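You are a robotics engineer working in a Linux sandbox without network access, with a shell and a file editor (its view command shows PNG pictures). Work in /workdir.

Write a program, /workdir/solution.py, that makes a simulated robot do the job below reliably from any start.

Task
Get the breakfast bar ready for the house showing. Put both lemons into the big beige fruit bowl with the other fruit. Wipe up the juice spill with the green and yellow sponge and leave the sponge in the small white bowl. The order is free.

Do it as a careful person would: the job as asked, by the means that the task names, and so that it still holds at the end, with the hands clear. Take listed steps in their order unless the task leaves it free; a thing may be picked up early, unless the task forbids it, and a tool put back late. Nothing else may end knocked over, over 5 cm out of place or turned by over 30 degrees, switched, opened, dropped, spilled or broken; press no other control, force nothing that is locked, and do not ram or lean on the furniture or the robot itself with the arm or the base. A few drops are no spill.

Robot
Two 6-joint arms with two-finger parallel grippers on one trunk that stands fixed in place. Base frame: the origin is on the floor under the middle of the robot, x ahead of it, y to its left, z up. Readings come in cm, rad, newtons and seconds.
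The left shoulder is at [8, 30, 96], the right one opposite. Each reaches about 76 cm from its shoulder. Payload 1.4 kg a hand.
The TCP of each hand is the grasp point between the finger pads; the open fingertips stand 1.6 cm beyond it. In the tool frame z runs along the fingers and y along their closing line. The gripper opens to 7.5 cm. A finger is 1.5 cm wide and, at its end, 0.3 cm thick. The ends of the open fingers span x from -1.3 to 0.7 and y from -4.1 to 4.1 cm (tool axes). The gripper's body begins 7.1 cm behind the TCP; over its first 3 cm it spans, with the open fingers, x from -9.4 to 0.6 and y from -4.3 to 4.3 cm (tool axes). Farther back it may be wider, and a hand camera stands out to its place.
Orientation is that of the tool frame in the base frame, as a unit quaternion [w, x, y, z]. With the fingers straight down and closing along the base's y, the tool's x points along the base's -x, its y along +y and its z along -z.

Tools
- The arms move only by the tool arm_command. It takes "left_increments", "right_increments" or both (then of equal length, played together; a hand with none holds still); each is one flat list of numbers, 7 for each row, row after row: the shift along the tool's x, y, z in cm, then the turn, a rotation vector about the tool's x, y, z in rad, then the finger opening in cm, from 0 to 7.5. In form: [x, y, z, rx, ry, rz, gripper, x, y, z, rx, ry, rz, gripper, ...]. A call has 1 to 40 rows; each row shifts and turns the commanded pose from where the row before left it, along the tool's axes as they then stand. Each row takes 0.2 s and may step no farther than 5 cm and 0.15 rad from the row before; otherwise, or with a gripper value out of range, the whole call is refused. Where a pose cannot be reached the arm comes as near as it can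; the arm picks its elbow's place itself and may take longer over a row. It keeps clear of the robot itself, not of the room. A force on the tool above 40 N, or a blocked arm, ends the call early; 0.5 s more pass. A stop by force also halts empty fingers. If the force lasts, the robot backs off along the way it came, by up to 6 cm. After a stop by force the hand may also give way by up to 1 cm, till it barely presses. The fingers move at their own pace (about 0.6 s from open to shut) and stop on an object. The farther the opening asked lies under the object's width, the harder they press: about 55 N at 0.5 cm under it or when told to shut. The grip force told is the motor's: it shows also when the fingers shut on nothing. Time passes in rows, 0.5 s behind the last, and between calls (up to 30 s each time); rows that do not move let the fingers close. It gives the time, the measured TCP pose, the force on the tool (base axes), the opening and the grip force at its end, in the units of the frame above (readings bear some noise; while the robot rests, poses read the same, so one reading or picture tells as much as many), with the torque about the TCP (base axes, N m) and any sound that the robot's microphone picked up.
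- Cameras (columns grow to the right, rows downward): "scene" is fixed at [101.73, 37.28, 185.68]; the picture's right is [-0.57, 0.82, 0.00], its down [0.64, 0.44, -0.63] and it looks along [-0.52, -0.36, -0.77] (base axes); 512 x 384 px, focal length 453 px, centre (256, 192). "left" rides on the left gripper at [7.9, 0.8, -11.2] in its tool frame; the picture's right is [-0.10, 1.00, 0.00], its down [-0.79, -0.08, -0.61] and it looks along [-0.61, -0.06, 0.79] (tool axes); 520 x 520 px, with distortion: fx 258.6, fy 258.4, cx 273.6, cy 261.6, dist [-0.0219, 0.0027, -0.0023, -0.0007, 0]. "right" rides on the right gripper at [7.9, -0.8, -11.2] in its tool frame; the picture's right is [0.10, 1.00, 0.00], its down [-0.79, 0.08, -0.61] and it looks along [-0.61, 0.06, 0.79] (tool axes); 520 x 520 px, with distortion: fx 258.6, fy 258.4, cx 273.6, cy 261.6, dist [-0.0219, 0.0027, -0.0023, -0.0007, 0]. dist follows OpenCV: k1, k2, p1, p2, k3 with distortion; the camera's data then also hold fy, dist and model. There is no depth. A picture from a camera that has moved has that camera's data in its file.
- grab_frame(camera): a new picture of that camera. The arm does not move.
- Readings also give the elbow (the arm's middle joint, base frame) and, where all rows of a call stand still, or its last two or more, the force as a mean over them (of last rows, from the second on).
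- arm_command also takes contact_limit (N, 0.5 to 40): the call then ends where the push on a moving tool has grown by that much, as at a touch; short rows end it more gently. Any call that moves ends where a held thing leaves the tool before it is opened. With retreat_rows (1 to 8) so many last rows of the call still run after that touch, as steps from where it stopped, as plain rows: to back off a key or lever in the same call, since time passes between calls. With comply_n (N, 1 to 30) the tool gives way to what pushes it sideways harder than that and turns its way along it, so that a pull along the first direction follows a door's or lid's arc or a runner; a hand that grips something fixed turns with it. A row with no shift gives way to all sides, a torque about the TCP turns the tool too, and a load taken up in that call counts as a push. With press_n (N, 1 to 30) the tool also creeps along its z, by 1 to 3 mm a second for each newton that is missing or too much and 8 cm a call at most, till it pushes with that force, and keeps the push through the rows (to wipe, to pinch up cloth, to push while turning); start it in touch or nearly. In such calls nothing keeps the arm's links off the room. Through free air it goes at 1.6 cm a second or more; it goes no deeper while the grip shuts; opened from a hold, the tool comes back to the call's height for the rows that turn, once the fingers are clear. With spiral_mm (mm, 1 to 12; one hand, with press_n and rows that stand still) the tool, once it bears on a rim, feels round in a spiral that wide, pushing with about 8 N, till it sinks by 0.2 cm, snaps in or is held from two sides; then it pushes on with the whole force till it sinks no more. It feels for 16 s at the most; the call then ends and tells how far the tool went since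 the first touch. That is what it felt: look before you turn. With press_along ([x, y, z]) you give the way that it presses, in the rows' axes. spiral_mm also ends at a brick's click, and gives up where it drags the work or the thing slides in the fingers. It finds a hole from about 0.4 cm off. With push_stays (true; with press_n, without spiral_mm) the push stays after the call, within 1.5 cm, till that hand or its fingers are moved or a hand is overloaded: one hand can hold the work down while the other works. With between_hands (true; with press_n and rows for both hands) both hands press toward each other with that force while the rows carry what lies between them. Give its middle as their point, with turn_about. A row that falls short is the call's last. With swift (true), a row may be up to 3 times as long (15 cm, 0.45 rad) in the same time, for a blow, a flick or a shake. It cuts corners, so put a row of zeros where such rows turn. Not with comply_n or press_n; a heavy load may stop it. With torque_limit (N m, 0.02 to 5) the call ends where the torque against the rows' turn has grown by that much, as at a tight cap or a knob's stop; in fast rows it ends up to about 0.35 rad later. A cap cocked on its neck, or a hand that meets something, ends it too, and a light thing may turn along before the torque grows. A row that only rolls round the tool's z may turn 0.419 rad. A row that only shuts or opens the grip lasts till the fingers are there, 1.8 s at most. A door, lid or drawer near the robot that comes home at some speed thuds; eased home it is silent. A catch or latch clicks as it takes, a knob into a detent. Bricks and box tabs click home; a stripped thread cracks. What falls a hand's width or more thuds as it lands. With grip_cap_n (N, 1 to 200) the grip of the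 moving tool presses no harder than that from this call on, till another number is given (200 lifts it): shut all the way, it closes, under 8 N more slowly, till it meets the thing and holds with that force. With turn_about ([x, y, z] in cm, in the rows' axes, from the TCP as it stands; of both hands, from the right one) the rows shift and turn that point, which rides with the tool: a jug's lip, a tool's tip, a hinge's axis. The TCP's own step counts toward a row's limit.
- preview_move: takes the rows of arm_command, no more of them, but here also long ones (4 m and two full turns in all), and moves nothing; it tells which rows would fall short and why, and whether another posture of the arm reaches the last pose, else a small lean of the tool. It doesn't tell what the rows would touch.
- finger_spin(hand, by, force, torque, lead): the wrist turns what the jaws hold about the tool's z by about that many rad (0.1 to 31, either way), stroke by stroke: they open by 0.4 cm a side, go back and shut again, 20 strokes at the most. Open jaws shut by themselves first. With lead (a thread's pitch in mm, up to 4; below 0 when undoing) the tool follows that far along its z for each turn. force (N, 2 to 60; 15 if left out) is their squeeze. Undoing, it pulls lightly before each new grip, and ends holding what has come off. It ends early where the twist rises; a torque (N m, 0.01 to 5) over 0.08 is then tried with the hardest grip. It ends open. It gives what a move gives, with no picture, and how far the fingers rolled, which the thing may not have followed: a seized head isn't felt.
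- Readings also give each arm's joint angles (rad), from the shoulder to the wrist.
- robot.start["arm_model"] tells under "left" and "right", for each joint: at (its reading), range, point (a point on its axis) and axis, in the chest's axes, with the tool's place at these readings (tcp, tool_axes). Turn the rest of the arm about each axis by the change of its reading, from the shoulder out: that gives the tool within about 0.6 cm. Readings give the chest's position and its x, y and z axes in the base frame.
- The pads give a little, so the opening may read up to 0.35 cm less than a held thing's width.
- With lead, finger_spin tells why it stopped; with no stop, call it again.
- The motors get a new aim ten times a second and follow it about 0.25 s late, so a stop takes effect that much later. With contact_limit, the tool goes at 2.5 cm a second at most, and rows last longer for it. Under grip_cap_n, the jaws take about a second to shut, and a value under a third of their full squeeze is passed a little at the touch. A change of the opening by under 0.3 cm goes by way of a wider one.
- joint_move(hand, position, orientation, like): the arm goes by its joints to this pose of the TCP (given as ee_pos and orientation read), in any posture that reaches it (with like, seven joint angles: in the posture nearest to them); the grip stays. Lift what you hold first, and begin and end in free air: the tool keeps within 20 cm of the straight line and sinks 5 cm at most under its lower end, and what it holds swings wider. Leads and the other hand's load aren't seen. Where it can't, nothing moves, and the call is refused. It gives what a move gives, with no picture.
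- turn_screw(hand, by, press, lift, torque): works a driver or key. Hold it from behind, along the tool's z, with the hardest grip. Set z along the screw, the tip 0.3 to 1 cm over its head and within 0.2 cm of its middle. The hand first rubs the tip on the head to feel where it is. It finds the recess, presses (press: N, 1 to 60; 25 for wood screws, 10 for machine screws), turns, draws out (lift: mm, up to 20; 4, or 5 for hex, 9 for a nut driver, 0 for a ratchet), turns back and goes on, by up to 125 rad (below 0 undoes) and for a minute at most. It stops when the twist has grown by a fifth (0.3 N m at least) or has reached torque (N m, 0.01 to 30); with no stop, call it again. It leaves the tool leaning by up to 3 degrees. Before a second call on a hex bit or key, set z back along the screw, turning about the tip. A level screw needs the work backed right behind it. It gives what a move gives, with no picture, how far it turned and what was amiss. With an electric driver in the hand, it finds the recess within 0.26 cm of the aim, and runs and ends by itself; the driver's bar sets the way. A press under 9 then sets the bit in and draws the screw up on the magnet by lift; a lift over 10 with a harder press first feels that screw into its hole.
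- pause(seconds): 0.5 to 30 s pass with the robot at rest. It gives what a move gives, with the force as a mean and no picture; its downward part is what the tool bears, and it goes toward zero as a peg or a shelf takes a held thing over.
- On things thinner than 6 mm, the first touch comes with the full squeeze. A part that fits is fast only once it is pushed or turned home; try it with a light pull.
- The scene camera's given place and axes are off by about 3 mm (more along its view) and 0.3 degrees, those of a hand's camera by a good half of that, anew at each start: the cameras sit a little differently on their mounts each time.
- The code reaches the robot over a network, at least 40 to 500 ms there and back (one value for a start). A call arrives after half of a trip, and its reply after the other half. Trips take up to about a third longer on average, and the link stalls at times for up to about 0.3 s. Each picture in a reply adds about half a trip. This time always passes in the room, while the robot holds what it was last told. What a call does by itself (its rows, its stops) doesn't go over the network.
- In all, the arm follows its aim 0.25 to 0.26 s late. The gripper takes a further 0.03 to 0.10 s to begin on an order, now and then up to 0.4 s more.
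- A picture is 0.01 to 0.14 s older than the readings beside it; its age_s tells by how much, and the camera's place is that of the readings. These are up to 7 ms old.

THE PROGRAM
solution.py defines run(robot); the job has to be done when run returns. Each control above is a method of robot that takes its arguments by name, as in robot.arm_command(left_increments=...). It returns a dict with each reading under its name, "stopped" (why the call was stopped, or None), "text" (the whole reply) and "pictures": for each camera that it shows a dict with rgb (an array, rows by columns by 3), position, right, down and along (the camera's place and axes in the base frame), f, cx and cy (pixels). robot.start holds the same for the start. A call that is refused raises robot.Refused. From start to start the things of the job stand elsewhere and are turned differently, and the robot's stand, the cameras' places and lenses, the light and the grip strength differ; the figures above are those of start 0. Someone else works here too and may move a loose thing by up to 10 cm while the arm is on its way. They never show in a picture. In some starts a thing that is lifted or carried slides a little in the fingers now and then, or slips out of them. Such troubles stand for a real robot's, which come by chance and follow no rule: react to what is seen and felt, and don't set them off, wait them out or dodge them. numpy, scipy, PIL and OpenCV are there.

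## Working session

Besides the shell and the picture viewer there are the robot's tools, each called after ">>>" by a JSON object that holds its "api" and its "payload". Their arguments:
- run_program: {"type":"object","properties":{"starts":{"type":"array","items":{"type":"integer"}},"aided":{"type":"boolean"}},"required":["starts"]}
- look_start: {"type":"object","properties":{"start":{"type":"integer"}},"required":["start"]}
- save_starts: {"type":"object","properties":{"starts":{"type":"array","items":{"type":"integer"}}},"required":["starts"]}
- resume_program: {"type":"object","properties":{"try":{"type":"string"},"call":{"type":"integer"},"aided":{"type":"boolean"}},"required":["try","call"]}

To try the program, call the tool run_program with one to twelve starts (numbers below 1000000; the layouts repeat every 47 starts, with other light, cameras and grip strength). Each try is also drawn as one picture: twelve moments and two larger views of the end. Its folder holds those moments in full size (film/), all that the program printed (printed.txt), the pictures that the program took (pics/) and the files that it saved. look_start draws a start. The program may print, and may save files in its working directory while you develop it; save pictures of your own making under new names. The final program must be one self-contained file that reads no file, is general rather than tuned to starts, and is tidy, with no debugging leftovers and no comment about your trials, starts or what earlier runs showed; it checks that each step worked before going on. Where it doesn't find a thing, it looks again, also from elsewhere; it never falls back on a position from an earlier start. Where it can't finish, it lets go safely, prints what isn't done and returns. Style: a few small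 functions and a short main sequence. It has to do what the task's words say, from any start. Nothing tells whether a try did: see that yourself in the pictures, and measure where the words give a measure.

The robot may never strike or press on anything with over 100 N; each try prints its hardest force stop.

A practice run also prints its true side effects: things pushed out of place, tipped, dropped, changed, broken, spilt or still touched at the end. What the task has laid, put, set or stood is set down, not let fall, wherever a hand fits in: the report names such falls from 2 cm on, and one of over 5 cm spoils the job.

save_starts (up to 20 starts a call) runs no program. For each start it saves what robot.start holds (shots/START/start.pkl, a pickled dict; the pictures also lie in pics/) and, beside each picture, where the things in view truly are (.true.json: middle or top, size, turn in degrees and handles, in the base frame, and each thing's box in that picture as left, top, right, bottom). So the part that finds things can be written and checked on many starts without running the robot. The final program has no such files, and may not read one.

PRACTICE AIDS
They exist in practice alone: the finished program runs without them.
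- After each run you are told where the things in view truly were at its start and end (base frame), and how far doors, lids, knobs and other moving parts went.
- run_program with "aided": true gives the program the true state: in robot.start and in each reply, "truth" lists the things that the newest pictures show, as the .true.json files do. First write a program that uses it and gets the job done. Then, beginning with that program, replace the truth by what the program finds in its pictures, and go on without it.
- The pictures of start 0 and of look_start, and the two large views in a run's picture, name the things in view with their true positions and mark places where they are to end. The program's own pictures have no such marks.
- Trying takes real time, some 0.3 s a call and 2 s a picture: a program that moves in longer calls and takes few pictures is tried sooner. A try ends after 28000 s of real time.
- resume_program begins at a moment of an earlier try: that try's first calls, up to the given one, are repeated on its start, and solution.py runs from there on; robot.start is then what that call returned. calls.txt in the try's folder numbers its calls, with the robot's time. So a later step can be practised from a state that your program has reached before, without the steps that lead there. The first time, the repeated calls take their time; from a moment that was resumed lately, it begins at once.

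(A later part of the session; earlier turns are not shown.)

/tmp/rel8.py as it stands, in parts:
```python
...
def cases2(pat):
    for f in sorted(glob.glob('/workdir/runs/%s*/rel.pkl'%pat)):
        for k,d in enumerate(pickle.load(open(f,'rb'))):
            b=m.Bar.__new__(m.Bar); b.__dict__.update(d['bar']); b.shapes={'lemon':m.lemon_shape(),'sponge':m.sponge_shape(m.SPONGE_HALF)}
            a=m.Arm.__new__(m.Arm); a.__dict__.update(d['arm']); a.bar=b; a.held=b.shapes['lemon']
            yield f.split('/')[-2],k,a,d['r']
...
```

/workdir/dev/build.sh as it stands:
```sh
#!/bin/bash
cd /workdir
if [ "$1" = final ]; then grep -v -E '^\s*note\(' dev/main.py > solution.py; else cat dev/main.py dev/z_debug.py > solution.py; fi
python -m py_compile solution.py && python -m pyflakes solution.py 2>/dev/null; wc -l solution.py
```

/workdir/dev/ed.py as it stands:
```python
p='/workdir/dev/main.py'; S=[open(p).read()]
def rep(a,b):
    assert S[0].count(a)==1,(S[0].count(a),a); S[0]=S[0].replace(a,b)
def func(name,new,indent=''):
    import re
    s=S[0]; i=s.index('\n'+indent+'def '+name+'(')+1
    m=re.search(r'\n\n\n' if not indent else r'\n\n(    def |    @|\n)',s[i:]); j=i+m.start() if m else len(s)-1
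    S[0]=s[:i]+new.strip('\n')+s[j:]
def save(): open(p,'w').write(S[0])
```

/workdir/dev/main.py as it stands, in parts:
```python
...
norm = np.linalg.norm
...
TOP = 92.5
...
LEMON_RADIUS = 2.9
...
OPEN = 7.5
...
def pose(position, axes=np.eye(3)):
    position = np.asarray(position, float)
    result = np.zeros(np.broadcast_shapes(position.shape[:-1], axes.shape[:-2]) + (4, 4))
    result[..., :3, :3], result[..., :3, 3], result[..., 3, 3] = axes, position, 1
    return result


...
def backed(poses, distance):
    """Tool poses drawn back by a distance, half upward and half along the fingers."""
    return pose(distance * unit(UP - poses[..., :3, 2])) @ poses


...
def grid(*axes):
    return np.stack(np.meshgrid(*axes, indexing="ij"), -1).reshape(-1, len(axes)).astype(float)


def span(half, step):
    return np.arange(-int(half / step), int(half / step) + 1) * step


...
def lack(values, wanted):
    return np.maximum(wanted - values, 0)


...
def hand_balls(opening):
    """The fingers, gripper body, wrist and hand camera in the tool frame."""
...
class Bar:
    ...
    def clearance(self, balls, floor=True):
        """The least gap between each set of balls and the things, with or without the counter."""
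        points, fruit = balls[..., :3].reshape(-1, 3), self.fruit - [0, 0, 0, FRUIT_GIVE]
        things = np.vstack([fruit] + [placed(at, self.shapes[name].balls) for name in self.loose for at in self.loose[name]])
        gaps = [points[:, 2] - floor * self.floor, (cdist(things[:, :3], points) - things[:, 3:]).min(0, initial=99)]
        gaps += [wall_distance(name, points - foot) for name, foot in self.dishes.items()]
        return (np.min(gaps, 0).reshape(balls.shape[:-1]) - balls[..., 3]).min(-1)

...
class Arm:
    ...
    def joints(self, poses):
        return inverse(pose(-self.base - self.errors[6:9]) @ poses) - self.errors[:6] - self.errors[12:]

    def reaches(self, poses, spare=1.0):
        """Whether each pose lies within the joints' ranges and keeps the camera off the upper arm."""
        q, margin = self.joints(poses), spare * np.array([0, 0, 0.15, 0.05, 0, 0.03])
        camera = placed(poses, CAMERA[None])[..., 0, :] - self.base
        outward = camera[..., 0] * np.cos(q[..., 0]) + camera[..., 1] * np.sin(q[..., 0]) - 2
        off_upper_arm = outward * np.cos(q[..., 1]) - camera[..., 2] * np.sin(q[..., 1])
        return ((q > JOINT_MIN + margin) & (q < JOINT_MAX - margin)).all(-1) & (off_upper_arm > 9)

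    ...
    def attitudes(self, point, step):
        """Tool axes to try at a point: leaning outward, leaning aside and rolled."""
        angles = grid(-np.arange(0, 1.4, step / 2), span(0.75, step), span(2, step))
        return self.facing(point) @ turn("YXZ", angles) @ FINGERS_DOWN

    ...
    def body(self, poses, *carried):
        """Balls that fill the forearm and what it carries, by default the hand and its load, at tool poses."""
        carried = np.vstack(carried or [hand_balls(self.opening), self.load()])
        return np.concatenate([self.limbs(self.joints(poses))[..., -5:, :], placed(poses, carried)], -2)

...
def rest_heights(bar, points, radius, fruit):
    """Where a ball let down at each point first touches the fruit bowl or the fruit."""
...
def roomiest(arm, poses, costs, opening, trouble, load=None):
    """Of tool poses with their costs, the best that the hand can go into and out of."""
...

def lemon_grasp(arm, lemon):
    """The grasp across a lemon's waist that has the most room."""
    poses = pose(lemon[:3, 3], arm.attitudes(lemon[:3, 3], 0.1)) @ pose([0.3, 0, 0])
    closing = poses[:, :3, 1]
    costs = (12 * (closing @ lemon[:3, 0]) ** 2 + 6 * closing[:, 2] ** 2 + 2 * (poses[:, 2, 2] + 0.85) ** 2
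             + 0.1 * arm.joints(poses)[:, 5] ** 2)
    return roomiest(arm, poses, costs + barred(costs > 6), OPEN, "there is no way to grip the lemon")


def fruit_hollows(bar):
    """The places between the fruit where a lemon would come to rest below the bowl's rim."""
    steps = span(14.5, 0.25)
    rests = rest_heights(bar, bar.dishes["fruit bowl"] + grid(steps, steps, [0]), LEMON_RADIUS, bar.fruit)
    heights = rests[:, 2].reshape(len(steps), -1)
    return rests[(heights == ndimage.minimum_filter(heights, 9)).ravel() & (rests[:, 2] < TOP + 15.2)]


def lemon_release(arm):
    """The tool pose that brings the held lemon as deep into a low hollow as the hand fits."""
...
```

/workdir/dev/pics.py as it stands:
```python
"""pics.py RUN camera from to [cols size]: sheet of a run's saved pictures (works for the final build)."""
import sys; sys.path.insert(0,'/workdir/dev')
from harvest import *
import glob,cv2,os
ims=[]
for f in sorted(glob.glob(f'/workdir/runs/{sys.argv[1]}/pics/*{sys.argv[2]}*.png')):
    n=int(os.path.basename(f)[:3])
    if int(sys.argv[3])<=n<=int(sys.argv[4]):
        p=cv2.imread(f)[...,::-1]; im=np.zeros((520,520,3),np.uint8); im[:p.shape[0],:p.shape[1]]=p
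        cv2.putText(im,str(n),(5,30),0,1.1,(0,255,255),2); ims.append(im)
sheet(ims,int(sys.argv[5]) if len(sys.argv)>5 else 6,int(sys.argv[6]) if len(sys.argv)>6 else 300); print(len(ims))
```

```bash
cd /workdir; for d in runs/059_*; do echo $d $(grep -E "Trouble|NOT DONE|left over" $d/printed.txt|tr '\n' ';'); done; for r in 99260 423090 282092 461042; do echo $r; grep -E "Trouble|hollows|plan|dish plate|free_hands" runs/059_start$r/printed.txt | sed '/free_hands/,$d' | cut -c1-150; done
```

```text
runs/059_start282092 left over 0 39 38; left over 0 2 0;
runs/059_start423090 left over 0 0 0;
runs/059_start43 left over 0 2 2; left over 0 0 0;
runs/059_start461042 left over 0 8 0;
runs/059_start56772 left over 0 1 0;
runs/059_start580218 left over 0 5 0;
runs/059_start705137 left over 0 0 0;
runs/059_start99260 Trouble: the hand is held up on its way to the lemon;Trouble: stopped in row 22 (left hand): the arm was blocked; the commanded pose is now the measured one; left over 0 0 0;
99260
    dish plate [66.37 25.7  92.5 ] 0.86 7
    dish plate [66.36 25.71 92.5 ] 1.07 4
    plan 0.21 0.55 [60.5  28.42 95.92] y [0.09 0.99 0.08] z [ 0.81 -0.02 -0.58] gap 0.66
    hollows [[-10.2, 7.2, 11.6], [-11.5, -1.5, 10.1], [2.2, 10.5, 8.9], [1.0, 6.0, 11.3], [0.0, 0.0, 10.1], [-3.0, -11.5, 10.6], [9.8, -0.2, 7.9], [9.
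    plan 4.06 8.85 [ 62.79   2.16 105.92] y [0.25 0.96 0.11] z [ 0.89 -0.18 -0.42] gap -0.26
    plan 3.7 8.02 [ 62.79   2.48 105.93] y [0.34 0.93 0.14] z [ 0.87 -0.25 -0.42] gap -0.2
    dish plate [66.38 25.77 92.5 ] 1.24 4
    plan 0.99 6.06 [69.74 26.31 95.7 ] y [-0.54  0.76 -0.36] z [ 0.76  0.25 -0.59] gap -0.3
Trouble: the hand is held up on its way to the lemon
Trouble: stopped in row 22 (left hand): the arm was blocked; the commanded pose is now the measured one
    dish plate [64.84 26.33 92.5 ] 1.26 4
    plan 1.22 4.8 [68.28 27.01 95.66] y [-0.39  0.88 -0.27] z [ 0.78  0.16 -0.61] gap -0.09
    hollows [[-6.5, 12.5, 14.7], [-11.5, -1.5, 10.1], [2.2, 10.5, 8.9], [1.0, 6.0, 11.3], [0.0, 0.0, 10.1], [-3.0, -11.5, 10.6], [9.8, -0.2, 7.9], [9.
    plan 4.95 6.02 [ 66.47   8.21 108.52] y [0.24 0.97 0.08] z [ 0.93 -0.2  -0.31] gap 0.4
    plan 4.52 5.04 [ 65.86   8.24 108.53] y [0.4  0.91 0.1 ] z [ 0.86 -0.33 -0.38] gap 0.59
423090
    dish plate [65.84 24.54 92.5 ] 0.71 7
    dish plate [65.74 24.55 92.5 ] 0.98 4
    plan 0.17 0.74 [59.9  27.33 95.83] y [0.11 0.99 0.08] z [ 0.78 -0.04 -0.62] gap 0.56
    hollows [[-10.2, 7.0, 11.6], [-12.8, 2.5, 12.4], [-12.2, -1.8, 11.2], [2.0, 10.0, 8.3], [0.5, 0.2, 10.4], [0.5, -3.3, 10.8], [-4.0, -11.5, 11.0], 
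    plan 3.33 9.16 [ 59.11  -2.33 106.65] y [ 0.65  0.75 -0.11] z [ 0.66 -0.63 -0.42] gap -0.39
    plan 3.66 6.3 [ 59.7   -2.35 106.66] y [ 0.57  0.81 -0.14] z [ 0.7  -0.57 -0.42] gap 0.06
    dish plate [65.82 24.53 92.5 ] 1.09 4
    plan 1.32 6.39 [69.02 25.15 95.65] y [-0.4   0.84 -0.36] z [ 0.81  0.14 -0.57] gap -0.3
    hollows [[-10.2, 7.0, 11.6], [-12.8, -5.0, 14.2], [2.0, 10.0, 8.3], [0.5, 0.2, 10.4], [0.5, -3.3, 10.8], [-4.0, -11.5, 11.0], [9.5, -0.8, 7.7], [7
    plan 6.06 7.34 [ 58.64 -10.09 108.4 ] y [ 0.38  0.89 -0.23] z [ 0.84 -0.44 -0.32] gap 0.35
    plan 4.55 6.27 [ 59.31  -9.7  108.1 ] y [ 0.28  0.95 -0.11] z [ 0.91 -0.3  -0.28] gap 0.24
282092
    dish plate [65.99 30.4  92.5 ] 0.84 7
    dish plate [66.   30.36 92.5 ] 1.15 4
    plan 0.27 0.48 [60.19 33.23 95.98] y [0.14 0.98 0.1 ] z [ 0.81 -0.05 -0.58] gap 0.73
    hollows [[-12.5, 3.0, 12.1], [-9.8, 7.5, 11.3], [-12.0, -1.5, 10.8], [2.8, 10.8, 9.4], [0.5, 0.3, 10.3], [-3.5, -11.5, 10.8], [10.2, 0.0, 8.2], [7
    plan 3.74 5.03 [ 59.63   3.43 106.38] y [ 0.59  0.8  -0.13] z [ 0.64 -0.56 -0.52] gap 0.34
    plan 2.4 3.74 [ 59.91   3.11 105.79] y [ 0.55  0.81 -0.2 ] z [ 0.64 -0.56 -0.52] gap 0.33
    dish plate [66.02 30.42 92.5 ] 1.28 4
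    plan 0.99 2.28 [69.36 31.03 95.64] y [-0.41  0.9  -0.17] z [ 0.73  0.21 -0.65] gap 0.34
    hollows [[-9.8, 7.5, 11.3], [-12.2, -6.8, 14.5], [2.8, 10.8, 9.4], [0.5, 0.3, 10.3], [-3.5, -11.5, 10.8], [10.2, 0.0, 8.2], [7.8, -6.5, 8.1], [10.
    plan 4.64 4.72 [ 60.01  -6.45 108.18] y [ 0.33  0.91 -0.23] z [ 0.86 -0.39 -0.32] gap 0.83
    plan 3.89 4.1 [ 59.65  -6.14 107.89] y [ 0.45  0.85 -0.28] z [ 0.74 -0.53 -0.41] gap 0.74
461042
    dish plate [60.36 26.41 92.5 ] 0.74 7
    dish plate [60.4  26.43 92.5 ] 1.12 4
    plan 0.11 0.39 [54.47 29.19 96.08] y [0.08 0.99 0.08] z [ 0.75 -0.01 -0.66] gap 0.69
    hollows [[-10.2, 7.0, 11.3], [-11.5, -1.8, 10.3], [2.5, 9.8, 8.1], [1.5, 5.5, 11.1], [0.8, -0.2, 10.4], [1.0, -2.8, 10.9], [-3.0, -11.8, 10.9], [1
    plan 1.39 4.47 [ 54.4   -5.49 104.26] y [ 0.52  0.78 -0.34] z [ 0.59 -0.62 -0.52] gap -0.01
    plan 1.63 2.57 [ 54.09  -5.79 104.27] y [ 0.51  0.74 -0.43] z [ 0.5  -0.67 -0.55] gap 0.45
    dish plate [60.35 26.42 92.5 ] 1.14 4
    plan 0.29 0.41 [63.76 27.03 95.75] y [-0.54  0.84 -0.08] z [ 0.65  0.36 -0.67] gap 0.8
    hollows [[-10.2, 7.0, 11.3], [-12.2, -6.5, 14.1], [2.5, 9.8, 8.1], [1.5, 5.5, 11.1], [0.8, -0.2, 10.4], [1.0, -2.8, 10.9], [-3.0, -11.8, 10.9], [1
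    plan 3.3 3.36 [ 54.51 -10.25 107.68] y [ 0.56  0.76 -0.33] z [ 0.64 -0.64 -0.42] gap 0.86
    plan 3.08 3.14 [ 54.2   -9.95 107.68] y [ 0.45  0.85 -0.26] z [ 0.72 -0.52 -0.46] gap 0.86
```

View /workdir/runs/059_start423090/film.png

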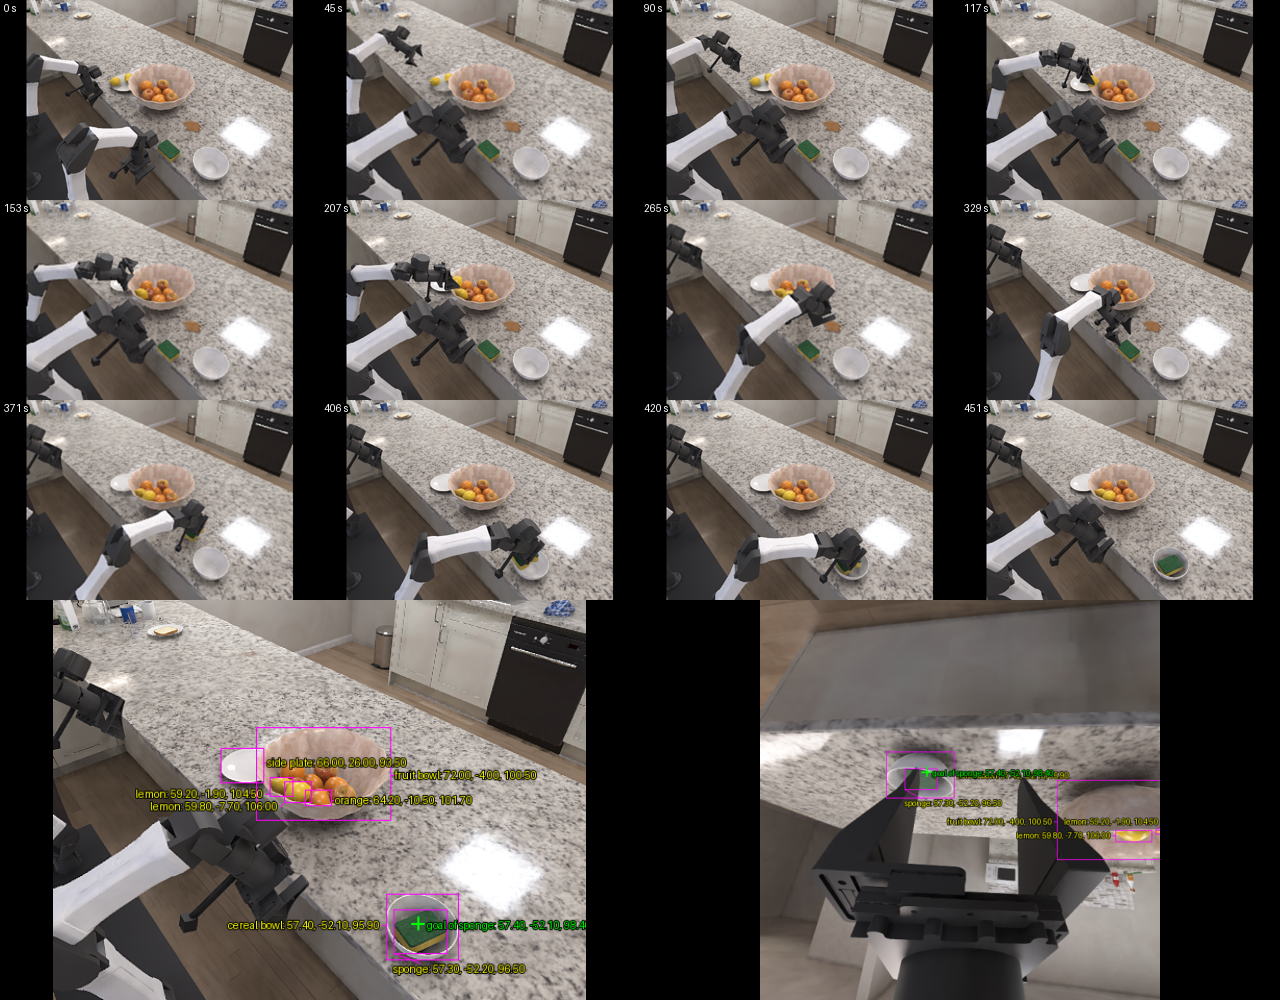

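```bash
cd /workdir; awk '/plan 0.99 6.06/{p=1} p{print} /plan 1.22 4.8/{exit}' runs/059_start99260/printed.txt | grep -v -E "calib|grab_frame|dish|ball " | cut -c1-170 | head -48; grep -h -E "plan" runs/05[79]_start{43,56772,705137,14660,235184}/printed.txt 2>/dev/null| grep -E "\[(69|70|68)\.[0-9 ]+ +2[0-9]\.[0-9 ]+ 95"
```

```text
    plan 0.99 6.06 [69.74 26.31 95.7 ] y [-0.54  0.76 -0.36] z [ 0.76  0.25 -0.59] gap -0.3
#109 l n=8 t=184.2 [67.16, 26.4, 100.44] F[8.3, -0.4, 2.1] o=7.51 g=0.0 
    q [-0.09  0.87  0.66  0.83  0.29  0.74] true [ 66.67  25.55 102.52] lag [-0.08  0.23  0.57]
#110 pause t=185.3 o=7.51 g=0.0 o=7.51 g=0.1
    jump [-0.09  0.01 -0.37] [-0.6  0.  -0.8 -5.8  1.9 -0.2] [-2.6 -0.6 -0.4 -0.  -0.   0.1] [0. 0. 0. 0. 0. 0.]
    fit lemon [70.2  26.15 96.31] [ 0.81  0.57 -0.1 ] 142 [0.06 0.09 0.15] [ 0.02 -0.48  0.42 -0.    0.03  0.  ]
#113 l n=4 t=187.3 [68.99, 26.43, 95.69] F[8.5, -0.4, 3.0] o=7.51 g=0.1 
    q [-0.09  1.06  0.48  0.87  0.3   0.74] true [68.48 25.57 97.49] lag [-0.25  0.05 -1.47]
#114 l n=2 t=188.3 [69.45, 26.4, 96.37] F[5.8, -0.4, 1.9] o=7.51 g=0.1 
    q [-0.09  1.06  0.47  0.85  0.31  0.74] true [68.93 25.56 98.14] lag [ 0.25  0.03 -0.52]
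#115 l n=1 t=189.0 [69.53, 26.37, 97.98] F[-0.6, 0.8, -2.1] o=7.51 g=0.1 
    q [-0.09  0.98  0.57  0.78  0.3   0.73] true [68.9  25.54 99.82] lag [0.13 0.01 1.03]
#116 pause t=190.1 o=7.51 g=0.0 o=7.51 g=0.2
    jump [-0.15  0.02  0.85] [-0.6  0.  -0.8 -5.8  1.9 -0.2] [-2.6 -0.6 -0.4 -0.  -0.   0.1] [0. 0. 0. 0. 0. 0.]
    fit lemon [70.46 25.95 96.71] [ 0.82  0.57 -0.11] 147 [0.08 0.12 0.19] [ 0.01 -0.32  0.41  0.    0.01 -0.01]
#118 l n=5 t=192.2 [69.74, 26.52, 91.86] F[-4.3, 0.4, -1.5] o=7.51 g=0.0 
    q [-0.09  1.18  0.38  0.88  0.3   0.73] true [69.35 25.64 93.55] lag [-0.76 -0.15 -2.85]
#119 l n=1 t=193.1 [69.58, 26.56, 90.92] F[7.0, -0.9, -0.2] o=7.51 g=0.1 
    q [-0.09  1.2   0.35  0.91  0.31  0.73] true [69.2  25.69 92.62] lag [0.48 0.15 1.01]
Trouble: the hand is held up on its way to the lemon
    
    ===== put_away_lemons
#120 l n=6 t=195.0 [68.01, 25.86, 96.84] F[-14.7, 2.7, -3.3] o=7.51 g=0.0 
    q [-0.1   1.01  0.51  0.9   0.31  0.74] true [67.56 24.99 98.55] lag [0.33 0.02 1.39]
#121 l n=2 t=196.3 [66.96, 25.86, 93.34] F[3.2, -0.5, -1.0] o=7.51 g=0.1 
    q [-0.11  1.17  0.3   1.07  0.32  0.74] true [66.65 25.03 94.74] lag [-0.66  0.06 -2.7 ]
#122 l n=2 t=197.5 [68.23, 25.78, 97.39] F[6.7, 0.2, 0.0] o=7.51 g=0.0 
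    q [-0.11  1.08  0.37  0.97  0.32  0.74] true [67.72 24.96 99.15] lag [ 0.58 -0.03  2.47]
    look [ 72.27  -4.34 101.92] side [-0.8   0.07  0.6 ] -0.41
#123 l n=22 t=203.4 [57.45, 1.98, 113.18] F[-2.4, 1.4, -3.4] o=7.51 g=0.0 stopped in row 22 (left hand): the arm was blocked; the commanded pose is now the measured one s
#124 pause t=205.5 o=7.51 g=0.0 o=7.51 g=0.0
Trouble: stopped in row 22 (left hand): the arm was blocked; the commanded pose is now the measured one
    
    ===== put_away_lemons
    look [ 72.27  -4.34 101.92] side [-0.8   0.07  0.6 ] -0.41
#125 l n=3 t=207.8 [57.93, 1.84, 115.7] F[-3.9, 1.1, -2.2] o=7.51 g=0.1  stops so far: 1
    q [-0.39  0.52  0.93  0.68 -0.1   1.65] true [ 56.58   0.78 117.97] lag [-0.09  0.11  0.64]
#126 pause t=208.9 o=7.51 g=0.2 o=7.51 g=0.1
    jump [-0.02 -0.03  0.  ] [-0.6  0.  -0.8 -5.8  1.9 -0.2] [-2.6 -0.6 -0.4 -0.  -0.   0.1] [0. 0. 0. 0. 0. 0.]
    look [ 72.27  -4.34 101.92] side [-0.58  0.66  0.49] -0.3
#128 l n=21 t=215.2 [61.82, 8.91, 117.98] F[-4.9, 3.1, -3.7] o=7.51 g=0.1  stops so far: 1
    q [-0.39  0.61  0.67  0.72 -0.1  -0.85] true [ 60.29   7.94 120.47] lag [ 0.06  0.22 -0.06]
#129 pause t=216.3 o=7.51 g=0.0 o=7.51 g=0.0
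    jump [0. 0. 0.] [-0.6  0.  -0.8 -5.8  1.9 -0.2] [-2.6 -0.6 -0.4 -0.  -0.   0.1] [0. 0. 0. 0. 0. 0.]
    look [69.85 26.49 95.91] side [-0.65  0.41  0.64] -0.64
#132 l n=11 t=221.3 [58.64, 33.29, 111.14] F[7.4, -0.4, 4.2] o=7.51 g=0.0  stops so far: 1
    q [ 0.01  0.54  0.78  1.1  -0.08 -1.16] true [ 58.    32.73 113.02] lag [ 0.75 -0.41 -0.31]
#133 pause t=222.3 o=7.51 g=0.0 o=7.51 g=0.1
    plan 1.28 5.6 [70.03 27.34 95.78] y [-0.43  0.83 -0.36] z [ 0.8   0.17 -0.57] gap -0.2
    plan 1.34 5.66 [70.03 27.36 95.78] y [-0.43  0.83 -0.36] z [ 0.8   0.17 -0.57] gap -0.2
    plan 1.23 6.3 [69.58 27.02 95.71] y [-0.53  0.75 -0.39] z [ 0.79  0.26 -0.56] gap -0.3
    plan 1.32 5.76 [69.55 27.   95.72] y [-0.43  0.83 -0.36] z [ 0.81  0.16 -0.57] gap -0.22
    plan 1.25 6.32 [70.58 26.88 95.74] y [-0.53  0.76 -0.39] z [ 0.79  0.26 -0.56] gap -0.3
    plan 1.25 6.32 [69.7  26.24 95.69] y [-0.52  0.76 -0.39] z [ 0.79  0.25 -0.56] gap -0.3
    plan 1.3 6.85 [70.01 27.15 95.64] y [-0.66  0.64 -0.39] z [ 0.73  0.45 -0.51] gap -0.36
    plan 1.31 6.38 [69.88 27.18 95.67] y [-0.43  0.83 -0.36] z [ 0.8   0.17 -0.57] gap -0.3
```

```bash
cd /workdir; cat > /tmp/gr.py <<'E'
import sys; sys.path.insert(0,'/tmp')
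from rel8 import *
def states(pats):
  for pat in pats:
    for run,k,a,r in cases2(pat):
        if k==0: L=a.bar.loose['lemon']
        if k==0 and L:
            a.bar.loose['lemon']=[]; a.held=None; a.opening=7.5; yield run,a,L[0]
if __name__=='__main__':
  for run,a,lemon in states(['057_start43','057_start56772']):
    print(run,lemon[:3,3],lemon[:3,0],a.errors[:9].round(2))
    poses = m.pose(lemon[:3, 3], a.attitudes(lemon[:3, 3], 0.1)) @ m.pose([0.3, 0, 0])
    c=poses[:,:3,1]
    for dz in (0,-0.5):
      P=poses@m.pose([0,0,dz])
      for skew,tilt in((0.3,0.1),(0.3,0.2),(0.3,0.4),(0.45,0.1),(0.45,0.2),(0.45,0.4)):
        ok=a.reaches(P)&(abs(c@lemon[:3,0])<skew)&(abs(c[:,2])<tilt); ok2=ok&a.reaches(m.backed(P,7))
        out=[]
        for o in (ok,ok2):
            if not o.any(): out.append('none'); continue
            B=a.body(P[o],m.hand_balls(7.5)); g=a.bar.clearance(B); i=g.argmax(); gb=a.bar.clearance(B[i][:,None])
            out.append('gap %.2f ball %s pitch %.2f q2 %.2f %.2f'%(g[i],m.hand_balls(7.5)[gb.argmin()-5],P[o][i,2,2],a.joints(P[o][i])[2],a.joints(m.backed(P[o][i],7))[2]))
        print(dz,skew,tilt,*out,sep=' | ')
E
python /tmp/gr.py; python dev/pics.py 059_start99260 "" 111 131 4 330
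```

```text
057_start43 [70.27 27.5  95.95] [ 0.77  0.64 -0.08] [-0.02  0.01 -0.01 -0.11  0.04  0.   -2.56  0.58  0.16]
0 | 0.3 | 0.1 | gap -1.25 ball [  8.5   0.  -12.    2.4] pitch -0.46 q2 0.84 0.91 | gap -1.25 ball [  8.5   0.  -12.    2.4] pitch -0.46 q2 0.84 0.91
0 | 0.3 | 0.2 | gap -0.90 ball [  8.5   0.  -12.    2.4] pitch -0.56 q2 0.61 0.66 | gap -0.90 ball [  8.5   0.  -12.    2.4] pitch -0.56 q2 0.61 0.66
0 | 0.3 | 0.4 | gap -0.28 ball [  8.5   0.  -12.    2.4] pitch -0.57 q2 0.74 0.80 | gap -0.28 ball [  8.5   0.  -12.    2.4] pitch -0.57 q2 0.74 0.80
0 | 0.45 | 0.1 | gap -1.25 ball [  8.5   0.  -12.    2.4] pitch -0.46 q2 0.84 0.91 | gap -1.25 ball [  8.5   0.  -12.    2.4] pitch -0.46 q2 0.84 0.91
0 | 0.45 | 0.2 | gap -0.79 ball [  8.5   0.  -12.    2.4] pitch -0.57 q2 0.63 0.70 | gap -0.79 ball [  8.5   0.  -12.    2.4] pitch -0.57 q2 0.63 0.70
0 | 0.45 | 0.4 | gap -0.26 ball [  8.5   0.  -12.    2.4] pitch -0.58 q2 0.72 0.79 | gap -0.26 ball [  8.5   0.  -12.    2.4] pitch -0.58 q2 0.72 0.79
-0.5 | 0.3 | 0.1 | gap -0.73 ball [  8.5   0.  -12.    2.4] pitch -0.47 q2 0.65 0.67 | gap -0.73 ball [  8.5   0.  -12.    2.4] pitch -0.47 q2 0.65 0.67
-0.5 | 0.3 | 0.2 | gap -0.37 ball [  8.5   0.  -12.    2.4] pitch -0.54 q2 0.62 0.64 | gap -0.37 ball [  8.5   0.  -12.    2.4] pitch -0.54 q2 0.62 0.64
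-0.5 | 0.3 | 0.4 | gap 0.10 ball [0.3  3.95 1.2  0.4 ] pitch -0.57 q2 0.78 0.83 | gap 0.10 ball [0.3  3.95 1.2  0.4 ] pitch -0.57 q2 0.78 0.83
-0.5 | 0.45 | 0.1 | gap -0.36 ball [  8.5   0.  -12.    2.4] pitch -0.57 q2 0.65 0.71 | gap -0.36 ball [  8.5   0.  -12.    2.4] pitch -0.57 q2 0.65 0.71
-0.5 | 0.45 | 0.2 | gap -0.36 ball [  8.5   0.  -12.    2.4] pitch -0.57 q2 0.65 0.71 | gap -0.36 ball [  8.5   0.  -12.    2.4] pitch -0.57 q2 0.65 0.71
-0.5 | 0.45 | 0.4 | gap 0.19 ball [0.3  3.95 1.2  0.4 ] pitch -0.58 q2 0.76 0.82 | gap 0.19 ball [0.3  3.95 1.2  0.4 ] pitch -0.58 q2 0.76 0.82
057_start56772 [69.72 27.16 95.94] [ 0.78  0.62 -0.08] [-0.02  0.02 -0.03 -0.1   0.03 -0.   -3.33  0.52  0.07]
0 | 0.3 | 0.1 | gap -1.26 ball [  8.5   0.  -12.    2.4] pitch -0.46 q2 0.82 0.90 | gap -1.26 ball [  8.5   0.  -12.    2.4] pitch -0.46 q2 0.82 0.90
0 | 0.3 | 0.2 | gap -0.95 ball [  8.5   0.  -12.    2.4] pitch -0.47 q2 0.63 0.68 | gap -0.95 ball [  8.5   0.  -12.    2.4] pitch -0.47 q2 0.63 0.68
0 | 0.3 | 0.4 | gap -0.28 ball [  8.5   0.  -12.    2.4] pitch -0.57 q2 0.72 0.78 | gap -0.28 ball [  8.5   0.  -12.    2.4] pitch -0.57 q2 0.72 0.78
0 | 0.45 | 0.1 | gap -1.26 ball [  8.5   0.  -12.    2.4] pitch -0.46 q2 0.82 0.90 | gap -1.26 ball [  8.5   0.  -12.    2.4] pitch -0.46 q2 0.82 0.90
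0 | 0.45 | 0.2 | gap -0.65 ball [  8.5   0.  -12.    2.4] pitch -0.58 q2 0.63 0.71 | gap -0.65 ball [  8.5   0.  -12.    2.4] pitch -0.58 q2 0.63 0.71
0 | 0.45 | 0.4 | gap -0.26 ball [  8.5   0.  -12.    2.4] pitch -0.58 q2 0.69 0.77 | gap -0.26 ball [  8.5   0.  -12.    2.4] pitch -0.58 q2 0.69 0.77
-0.5 | 0.3 | 0.1 | gap -0.75 ball [  8.5   0.  -12.    2.4] pitch -0.47 q2 0.62 0.65 | gap -0.75 ball [  8.5   0.  -12.    2.4] pitch -0.47 q2 0.62 0.65
-0.5 | 0.3 | 0.2 | gap -0.40 ball [  8.5   0.  -12.    2.4] pitch -0.56 q2 0.63 0.67 | gap -0.40 ball [  8.5   0.  -12.    2.4] pitch -0.56 q2 0.63 0.67
-0.5 | 0.3 | 0.4 | gap 0.10 ball [0.3  3.95 1.2  0.4 ] pitch -0.57 q2 0.76 0.81 | gap 0.10 ball [0.3  3.95 1.2  0.4 ] pitch -0.57 q2 0.76 0.81
-0.5 | 0.45 | 0.1 | gap -0.42 ball [  8.5   0.  -12.    2.4] pitch -0.57 q2 0.62 0.68 | gap -0.42 ball [  8.5   0.  -12.    2.4] pitch -0.57 q2 0.62 0.68
-0.5 | 0.45 | 0.2 | gap -0.15 ball [  8.5   0.  -12.    2.4] pitch -0.58 q2 0.68 0.75 | gap -0.15 ball [  8.5   0.  -12.    2.4] pitch -0.58 q2 0.68 0.75
-0.5 | 0.45 | 0.4 | gap 0.10 ball [0.3  3.95 1.2  0.4 ] pitch -0.58 q2 0.74 0.80 | gap 0.10 ball [0.3  3.95 1.2  0.4 ] pitch -0.58 q2 0.74 0.80
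9
```

View /tmp/m.png

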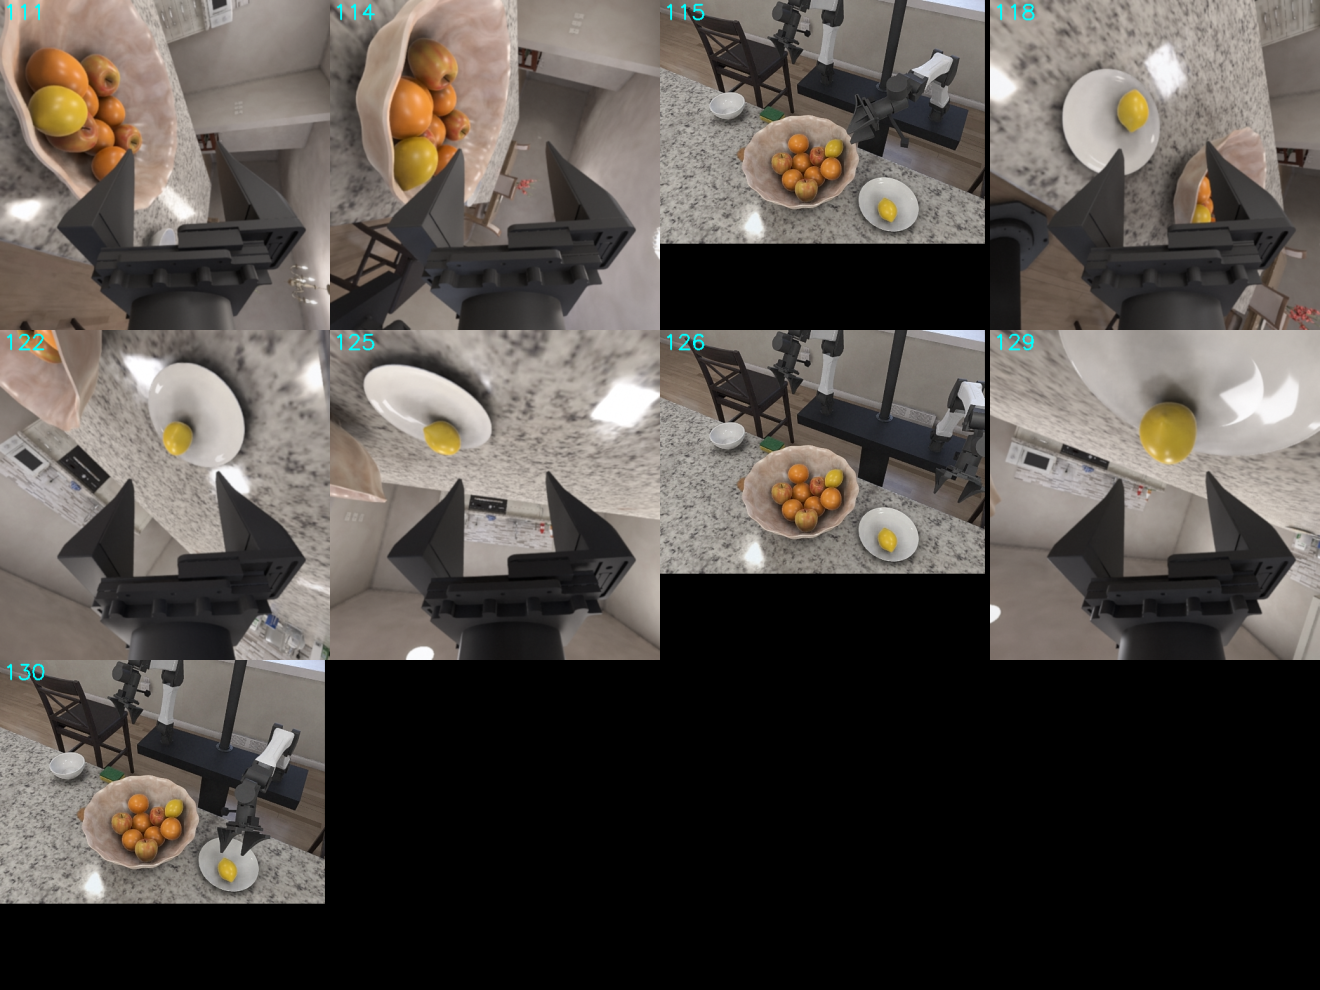

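```bash
cd /workdir/dev; cp main.py old/main_059.py; cat > /tmp/e.py <<'E'
from ed import *
func('lemon_grasp','''def lemon_grasp(arm, lemon):
    """The grasp across a lemon's waist that has the most room; nearer the fingertips if that spares a stretched elbow."""
    depths = np.array([0, -0.5])
    poses = pose(lemon[:3, 3], arm.attitudes(lemon[:3, 3], 0.1))[:, None] @ pose(grid([0.3], [0], depths))
    closing, q = poses[..., :3, 1], arm.joints(poses)
    costs = (12 * (closing @ lemon[:3, 0]) ** 2 + 6 * closing[..., 2] ** 2 + 2 * (poses[..., 2, 2] + 0.85) ** 2
             + 0.1 * q[..., 5] ** 2 + 40 * lack(q[..., 2], 0.9) ** 2 - depths)
    return roomiest(arm, poses[costs < 8], costs[costs < 8], OPEN, "there is no way to grip the lemon")
''')
func('fruit_hollows','''def fruit_hollows(bar):
    """The places below the bowl's rim where a lemon would come to rest: wide dips, and narrow ones between two fruits."""
    steps = span(14.5, 0.25)
    rests = rest_heights(bar, bar.dishes["fruit bowl"] + grid(steps, steps, [0]), LEMON_RADIUS, bar.fruit)
    heights = rests[:, 2].reshape(len(steps), -1)
    wide, narrow = ((heights == ndimage.minimum_filter(heights, size)).ravel() for size in (17, 9))
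    touched = (cdist(rests, bar.fruit[:, :3]) < bar.fruit[:, 3] + LEMON_RADIUS + 0.6).sum(1)
    return rests[(wide | narrow & (touched > 1)) & (rests[:, 2] < TOP + 15.2)]
''')
save()
E
PYTHONPATH=. python /tmp/e.py; cd ..; sed -n '/^def lemon_grasp/,/^def lemon_release/p' dev/main.py | head -24; cat > /tmp/gr2.py <<'E'
import sys; sys.path.insert(0,'/tmp')
from gr import *
import time
seen=set()
for run,a,lemon in states(['0']):
    key=tuple((lemon[:2,3]/2.5).round())
    if key in seen and run<'057': continue
    seen.add(key); t=time.time(); g=m.lemon_grasp(a,lemon)
    print(lemon[:2,3].round(0),run[4:],'hold',(np.linalg.inv(g)@lemon)[:3,3].round(1),'skew %.2f tilt %.2f pitch %.2f q2 %.2f gap %.2f  %.1fs'%(g[:3,1]@lemon[:3,0],g[2,1],g[2,2],a.joints(g)[2],a.bar.clearance(a.body(g)),time.time()-t))
n=hit=0
for run,k,a,r in cases2('0'):
    c=a.bar.dishes['fruit bowl']; H=m.fruit_hollows(a.bar)-c
    if k==0 and (m.norm(H[:,:2]-[-12.6,2.7],axis=1)<1.5).any(): print('dip',run)
    if k==1:
        l=a.bar.fruit[a.bar.fruit[:,3]<3.5][0,:3]-c
        if l[1]>5 and l[0]<-7: n+=1; hit+=(m.norm(H[:,:2]-[-6,12.3],axis=1)<2).any()
print(hit,n)
E
python /tmp/gr2.py | sort
```

```text
def lemon_grasp(arm, lemon):
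    """The grasp across a lemon's waist that has the most room; nearer the fingertips if that spares a stretched elbow."""
    depths = np.array([0, -0.5])
    poses = pose(lemon[:3, 3], arm.attitudes(lemon[:3, 3], 0.1))[:, None] @ pose(grid([0.3], [0], depths))
    closing, q = poses[..., :3, 1], arm.joints(poses)
    costs = (12 * (closing @ lemon[:3, 0]) ** 2 + 6 * closing[..., 2] ** 2 + 2 * (poses[..., 2, 2] + 0.85) ** 2
             + 0.1 * q[..., 5] ** 2 + 40 * lack(q[..., 2], 0.9) ** 2 - depths)
    return roomiest(arm, poses[costs < 8], costs[costs < 8], OPEN, "there is no way to grip the lemon")


def fruit_hollows(bar):
    """The places below the bowl's rim where a lemon would come to rest: wide dips, and narrow ones between two fruits."""
    steps = span(14.5, 0.25)
    rests = rest_heights(bar, bar.dishes["fruit bowl"] + grid(steps, steps, [0]), LEMON_RADIUS, bar.fruit)
    heights = rests[:, 2].reshape(len(steps), -1)
    wide, narrow = ((heights == ndimage.minimum_filter(heights, size)).ravel() for size in (17, 9))
    touched = (cdist(rests, bar.fruit[:, :3]) < bar.fruit[:, 3] + LEMON_RADIUS + 0.6).sum(1)
    return rests[(wide | narrow & (touched > 1)) & (rests[:, 2] < TOP + 15.2)]


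def lemon_release(arm):
30 33
[54. 32.] start276561 hold [-0.3  0.   0. ] skew -0.02 tilt -0.08 pitch -0.67 q2 1.66 gap 0.79  0.2s
[54. 41.] start349837 hold [-0.3  0.  -0. ] skew 0.02 tilt -0.09 pitch -0.67 q2 1.71 gap 0.70  0.3s
[54. 42.] start557566 hold [-0.3 -0.   0. ] skew 0.04 tilt -0.06 pitch -0.72 q2 1.68 gap 0.83  0.2s
[55. 52.] start135088 hold [-0.3 -0.   0. ] skew 0.00 tilt -0.07 pitch -0.69 q2 1.57 gap 0.80  0.2s
[56. 31.] start114803 hold [-0.3  0.  -0. ] skew -0.06 tilt -0.08 pitch -0.67 q2 1.69 gap 0.66  0.6s
[63. 33.] start734630 hold [-0.3 -0.   0. ] skew -0.00 tilt -0.08 pitch -0.67 q2 0.90 gap 0.79  0.2s
[64. 31.] start2021 hold [-0.3  0.   0. ] skew -0.00 tilt -0.08 pitch -0.67 q2 0.91 gap 0.79  0.2s
[64. 32.] start154772 hold [-0.3  0.  -0. ] skew 0.02 tilt -0.08 pitch -0.67 q2 1.14 gap 0.79  0.2s
[64. 41.] start283249 hold [-0.3 -0.   0. ] skew 0.03 tilt -0.09 pitch -0.67 q2 1.10 gap 0.70  0.2s
[64. 42.] start193411 hold [-0.3  0.   0. ] skew 0.05 tilt -0.09 pitch -0.67 q2 1.08 gap 0.70  0.2s
[64. 43.] start85285 hold [-0.3  0.   0. ] skew 0.02 tilt -0.09 pitch -0.67 q2 1.10 gap 0.80  0.2s
[65. 36.] start32 hold [-0.3 -0.   0. ] skew 0.06 tilt -0.07 pitch -0.70 q2 0.95 gap 0.69  0.2s
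[65. 37.] start34 hold [-0.3  0.   0. ] skew 0.03 tilt -0.08 pitch -0.76 q2 0.90 gap 0.76  0.2s
[66. 27.] start223974 hold [-0.3 -0.   0. ] skew -0.00 tilt -0.02 pitch -0.64 q2 0.89 gap 1.79  0.2s
[68. 32.] start36564 hold [-0.3  0.   0.5] skew 0.10 tilt -0.27 pitch -0.61 q2 0.81 gap 0.40  0.2s
[69. 30.] start45 hold [-0.3  0.   0.5] skew 0.06 tilt -0.19 pitch -0.63 q2 0.75 gap 0.70  0.4s
[70. 26.] start14660 hold [-0.3  0.   0.5] skew 0.23 tilt -0.36 pitch -0.57 q2 0.77 gap 0.10  0.3s
[70. 27.] start235184 hold [-0.3  0.   0.5] skew 0.16 tilt -0.36 pitch -0.57 q2 0.74 gap -0.00  0.4s
[70. 27.] start56772 hold [-0.3 -0.   0.5] skew 0.21 tilt -0.36 pitch -0.57 q2 0.76 gap 0.10  0.3s
[70. 28.] start43 hold [-0.3 -0.   0.5] skew 0.23 tilt -0.36 pitch -0.57 q2 0.78 gap 0.10  0.3s
[70. 31.] start195335 hold [-0.3 -0.   0.5] skew 0.14 tilt -0.27 pitch -0.61 q2 0.91 gap 0.40  0.3s
```

```bash
cd /workdir; python - <<'E'
import sys; sys.path.insert(0,'/tmp')
from gr import *
run,a,lemon=next(states(['057_start43']))
try: m.lemon_grasp(a,m.pose([30,0,0])@lemon)
except m.Trouble as e: print('Trouble',e)
E
dev/build.sh; python -c "print([43+47*k for k in (3111,19001)],[45+47*k for k in (16001,)])"
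```

```text
Trouble there is no way to grip the lemon
1273 solution.py
[146260, 893090] [752092]
```

>>> {"api": "run_program", "payload": {"starts": [99260,423090,146260,893090,282092,752092]}}

```text
start 99260: the program ran to its end; ended at 503 s after 293 calls; force stops 0; side effects: lemon was let fall 2 cm into its place; picture: runs/060_start99260/film.png
truly, at the start (base frame, cm): lemon middle [60.2, 28.7, 96.2], turned 63.0 degrees; fruit bowl middle [72.0, -4.0, 100.5], turned 90.0 degrees; lemon middle [69.5, 26.8, 95.8], turned 140.0 degrees; sponge middle [50.4, -33.6, 94.1]; cereal bowl middle [57.4, -52.1, 95.9], turned -46.0 degrees; side plate middle [66.0, 26.0, 93.5], turned 90.0 degrees; orange middle [67.8, 5.1, 101.6], turned -53.0 degrees; orange middle [64.2, -10.5, 101.8], turned 22.0 degrees; apple middle [64.3, -1.3, 100.0], turned -152.0 degrees; orange middle [70.9, 0.4, 97.7], turned 90.0 degrees
truly, at the end (base frame, cm): lemon middle [61.9, 3.0, 104.6], turned 43.0 degrees; fruit bowl middle [72.0, -4.0, 100.5], turned 90.0 degrees; lemon middle [68.3, 9.0, 106.5], turned 138.0 degrees; sponge middle [57.5, -52.4, 96.6]; cereal bowl middle [57.4, -52.1, 95.9], turned -47.0 degrees; side plate middle [66.0, 26.0, 93.5], turned 90.0 degrees; orange middle [64.1, -10.5, 101.7], turned 22.0 degrees

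start 423090: the program ran to its end; ended at 446 s after 265 calls; force stops 0; side effects: none; picture: runs/060_start423090/film.png
truly, at the start (base frame, cm): lemon middle [60.2, 28.7, 96.2], turned 63.0 degrees; fruit bowl middle [72.0, -4.0, 100.5], turned 90.0 degrees; lemon middle [69.5, 26.8, 95.8], turned 140.0 degrees; sponge middle [50.4, -33.6, 94.1]; cereal bowl middle [57.4, -52.1, 95.9], turned -46.0 degrees; side plate middle [66.0, 26.0, 93.5], turned 90.0 degrees; orange middle [67.8, 5.1, 101.6], turned -53.0 degrees; orange middle [64.2, -10.5, 101.8], turned 22.0 degrees; apple middle [64.3, -1.3, 100.0], turned -152.0 degrees; orange middle [70.9, 0.4, 97.7], turned 90.0 degrees
truly, at the end (base frame, cm): lemon middle [61.9, 3.0, 104.6], turned 45.0 degrees; fruit bowl middle [72.0, -4.0, 100.5], turned 90.0 degrees; lemon middle [74.6, 6.9, 102.2], turned -74.0 degrees; sponge middle [57.4, -52.2, 96.5]; cereal bowl middle [57.4, -52.1, 95.9], turned -46.0 degrees; orange middle [64.2, -10.5, 101.7], turned 22.0 degrees; side plate middle [66.0, 26.0, 93.5], turned 90.0 degrees

start 146260: the program ran to its end; ended at 599 s after 288 calls; force stops 0; side effects: none; picture: runs/060_start146260/film.png
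truly, at the start (base frame, cm): lemon middle [60.2, 28.7, 96.2], turned 63.0 degrees; fruit bowl middle [72.0, -4.0, 100.5], turned 90.0 degrees; lemon middle [69.5, 26.8, 95.8], turned 140.0 degrees; sponge middle [50.4, -33.6, 94.1]; cereal bowl middle [57.4, -52.1, 95.9], turned -46.0 degrees; side plate middle [66.0, 26.0, 93.5], turned 90.0 degrees; orange middle [67.8, 5.1, 101.6], turned -53.0 degrees; orange middle [64.2, -10.5, 101.8], turned 22.0 degrees; apple middle [64.3, -1.3, 100.0], turned -152.0 degrees; orange middle [70.9, 0.4, 97.7], turned 90.0 degrees
truly, at the end (base frame, cm): lemon middle [61.8, 3.0, 104.6], turned 52.0 degrees; fruit bowl middle [72.0, -4.0, 100.5], turned 90.0 degrees; lemon middle [67.2, 8.8, 106.6], turned 121.0 degrees; sponge middle [57.4, -52.3, 96.5]; cereal bowl middle [57.4, -52.1, 95.9], turned -47.0 degrees; orange middle [64.1, -10.5, 101.8], turned 22.0 degrees; side plate middle [66.0, 26.0, 93.5], turned 90.0 degrees

start 893090: the program ran to its end; ended at 492 s after 261 calls; force stops 0; side effects: none; picture: runs/060_start893090/film.png
truly, at the start (base frame, cm): lemon middle [60.2, 28.7, 96.2], turned 63.0 degrees; fruit bowl middle [72.0, -4.0, 100.5], turned 90.0 degrees; lemon middle [69.5, 26.8, 95.8], turned 140.0 degrees; sponge middle [50.4, -33.6, 94.1]; cereal bowl middle [57.4, -52.1, 95.9], turned -46.0 degrees; side plate middle [66.0, 26.0, 93.5], turned 90.0 degrees; orange middle [67.8, 5.1, 101.6], turned -53.0 degrees; orange middle [64.2, -10.5, 101.8], turned 22.0 degrees; apple middle [64.3, -1.3, 100.0], turned -152.0 degrees; orange middle [70.9, 0.4, 97.7], turned 90.0 degrees
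truly, at the end (base frame, cm): lemon middle [60.1, 28.7, 96.2], turned 63.0 degrees; fruit bowl middle [72.0, -4.0, 100.5], turned 90.0 degrees; lemon middle [69.4, 26.8, 95.8], turned 140.0 degrees; sponge middle [57.5, -52.3, 96.5]; cereal bowl middle [57.4, -52.1, 95.9], turned -46.0 degrees; side plate middle [66.0, 26.0, 93.5], turned 90.0 degrees; orange middle [64.2, -10.5, 101.8], turned 22.0 degrees

start 282092: the program ran to its end; ended at 496 s after 283 calls; force stops 0; side effects: none; picture: runs/060_start282092/film.png
truly, at the start (base frame, cm): lemon middle [60.2, 33.7, 96.2], turned 63.0 degrees; fruit bowl middle [72.0, 1.0, 100.5], turned 90.0 degrees; lemon middle [69.5, 31.8, 95.8], turned 140.0 degrees; sponge middle [58.0, -23.0, 94.1]; cereal bowl middle [61.7, -41.5, 95.9], turned -122.0 degrees; orange middle [64.2, -5.5, 101.8], turned 22.0 degrees; side plate middle [66.0, 31.0, 93.5], turned 90.0 degrees; orange middle [68.5, -1.5, 97.5], turned 132.0 degrees; apple middle [72.9, -6.9, 99.6], turned -100.0 degrees; apple middle [64.3, 3.7, 100.0], turned -152.0 degrees
truly, at the end (base frame, cm): lemon middle [61.9, 8.0, 104.7], turned 66.0 degrees; fruit bowl middle [72.0, 1.0, 100.5], turned 90.0 degrees; lemon middle [67.4, 13.6, 106.8], turned 84.0 degrees; sponge middle [61.9, -41.7, 96.5]; cereal bowl middle [61.7, -41.5, 95.9], turned -122.0 degrees; side plate middle [66.0, 31.0, 93.5], turned 90.0 degrees

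start 752092: the program ran to its end; ended at 527 s after 293 calls; force stops 0; side effects: none; picture: runs/060_start752092/film.png
truly, at the start (base frame, cm): lemon middle [60.2, 33.7, 96.2], turned 63.0 degrees; fruit bowl middle [72.0, 1.0, 100.5], turned 90.0 degrees; lemon middle [69.5, 31.8, 95.8], turned 140.0 degrees; sponge middle [58.0, -23.0, 94.1]; cereal bowl middle [61.7, -41.5, 95.9], turned -122.0 degrees; orange middle [64.2, -5.5, 101.8], turned 22.0 degrees; side plate middle [66.0, 31.0, 93.5], turned 90.0 degrees; orange middle [68.5, -1.5, 97.5], turned 132.0 degrees; apple middle [72.9, -6.9, 99.6], turned -100.0 degrees; apple middle [64.3, 3.7, 100.0], turned -152.0 degrees
truly, at the end (base frame, cm): lemon middle [62.1, 8.0, 104.9], turned 75.0 degrees; fruit bowl middle [72.0, 1.0, 100.5], turned 90.0 degrees; lemon middle [67.1, 13.6, 106.9], turned 69.0 degrees; sponge middle [61.8, -41.6, 96.5]; cereal bowl middle [61.7, -41.5, 95.9], turned -122.0 degrees; side plate middle [66.0, 31.0, 93.5], turned 90.0 degrees
```

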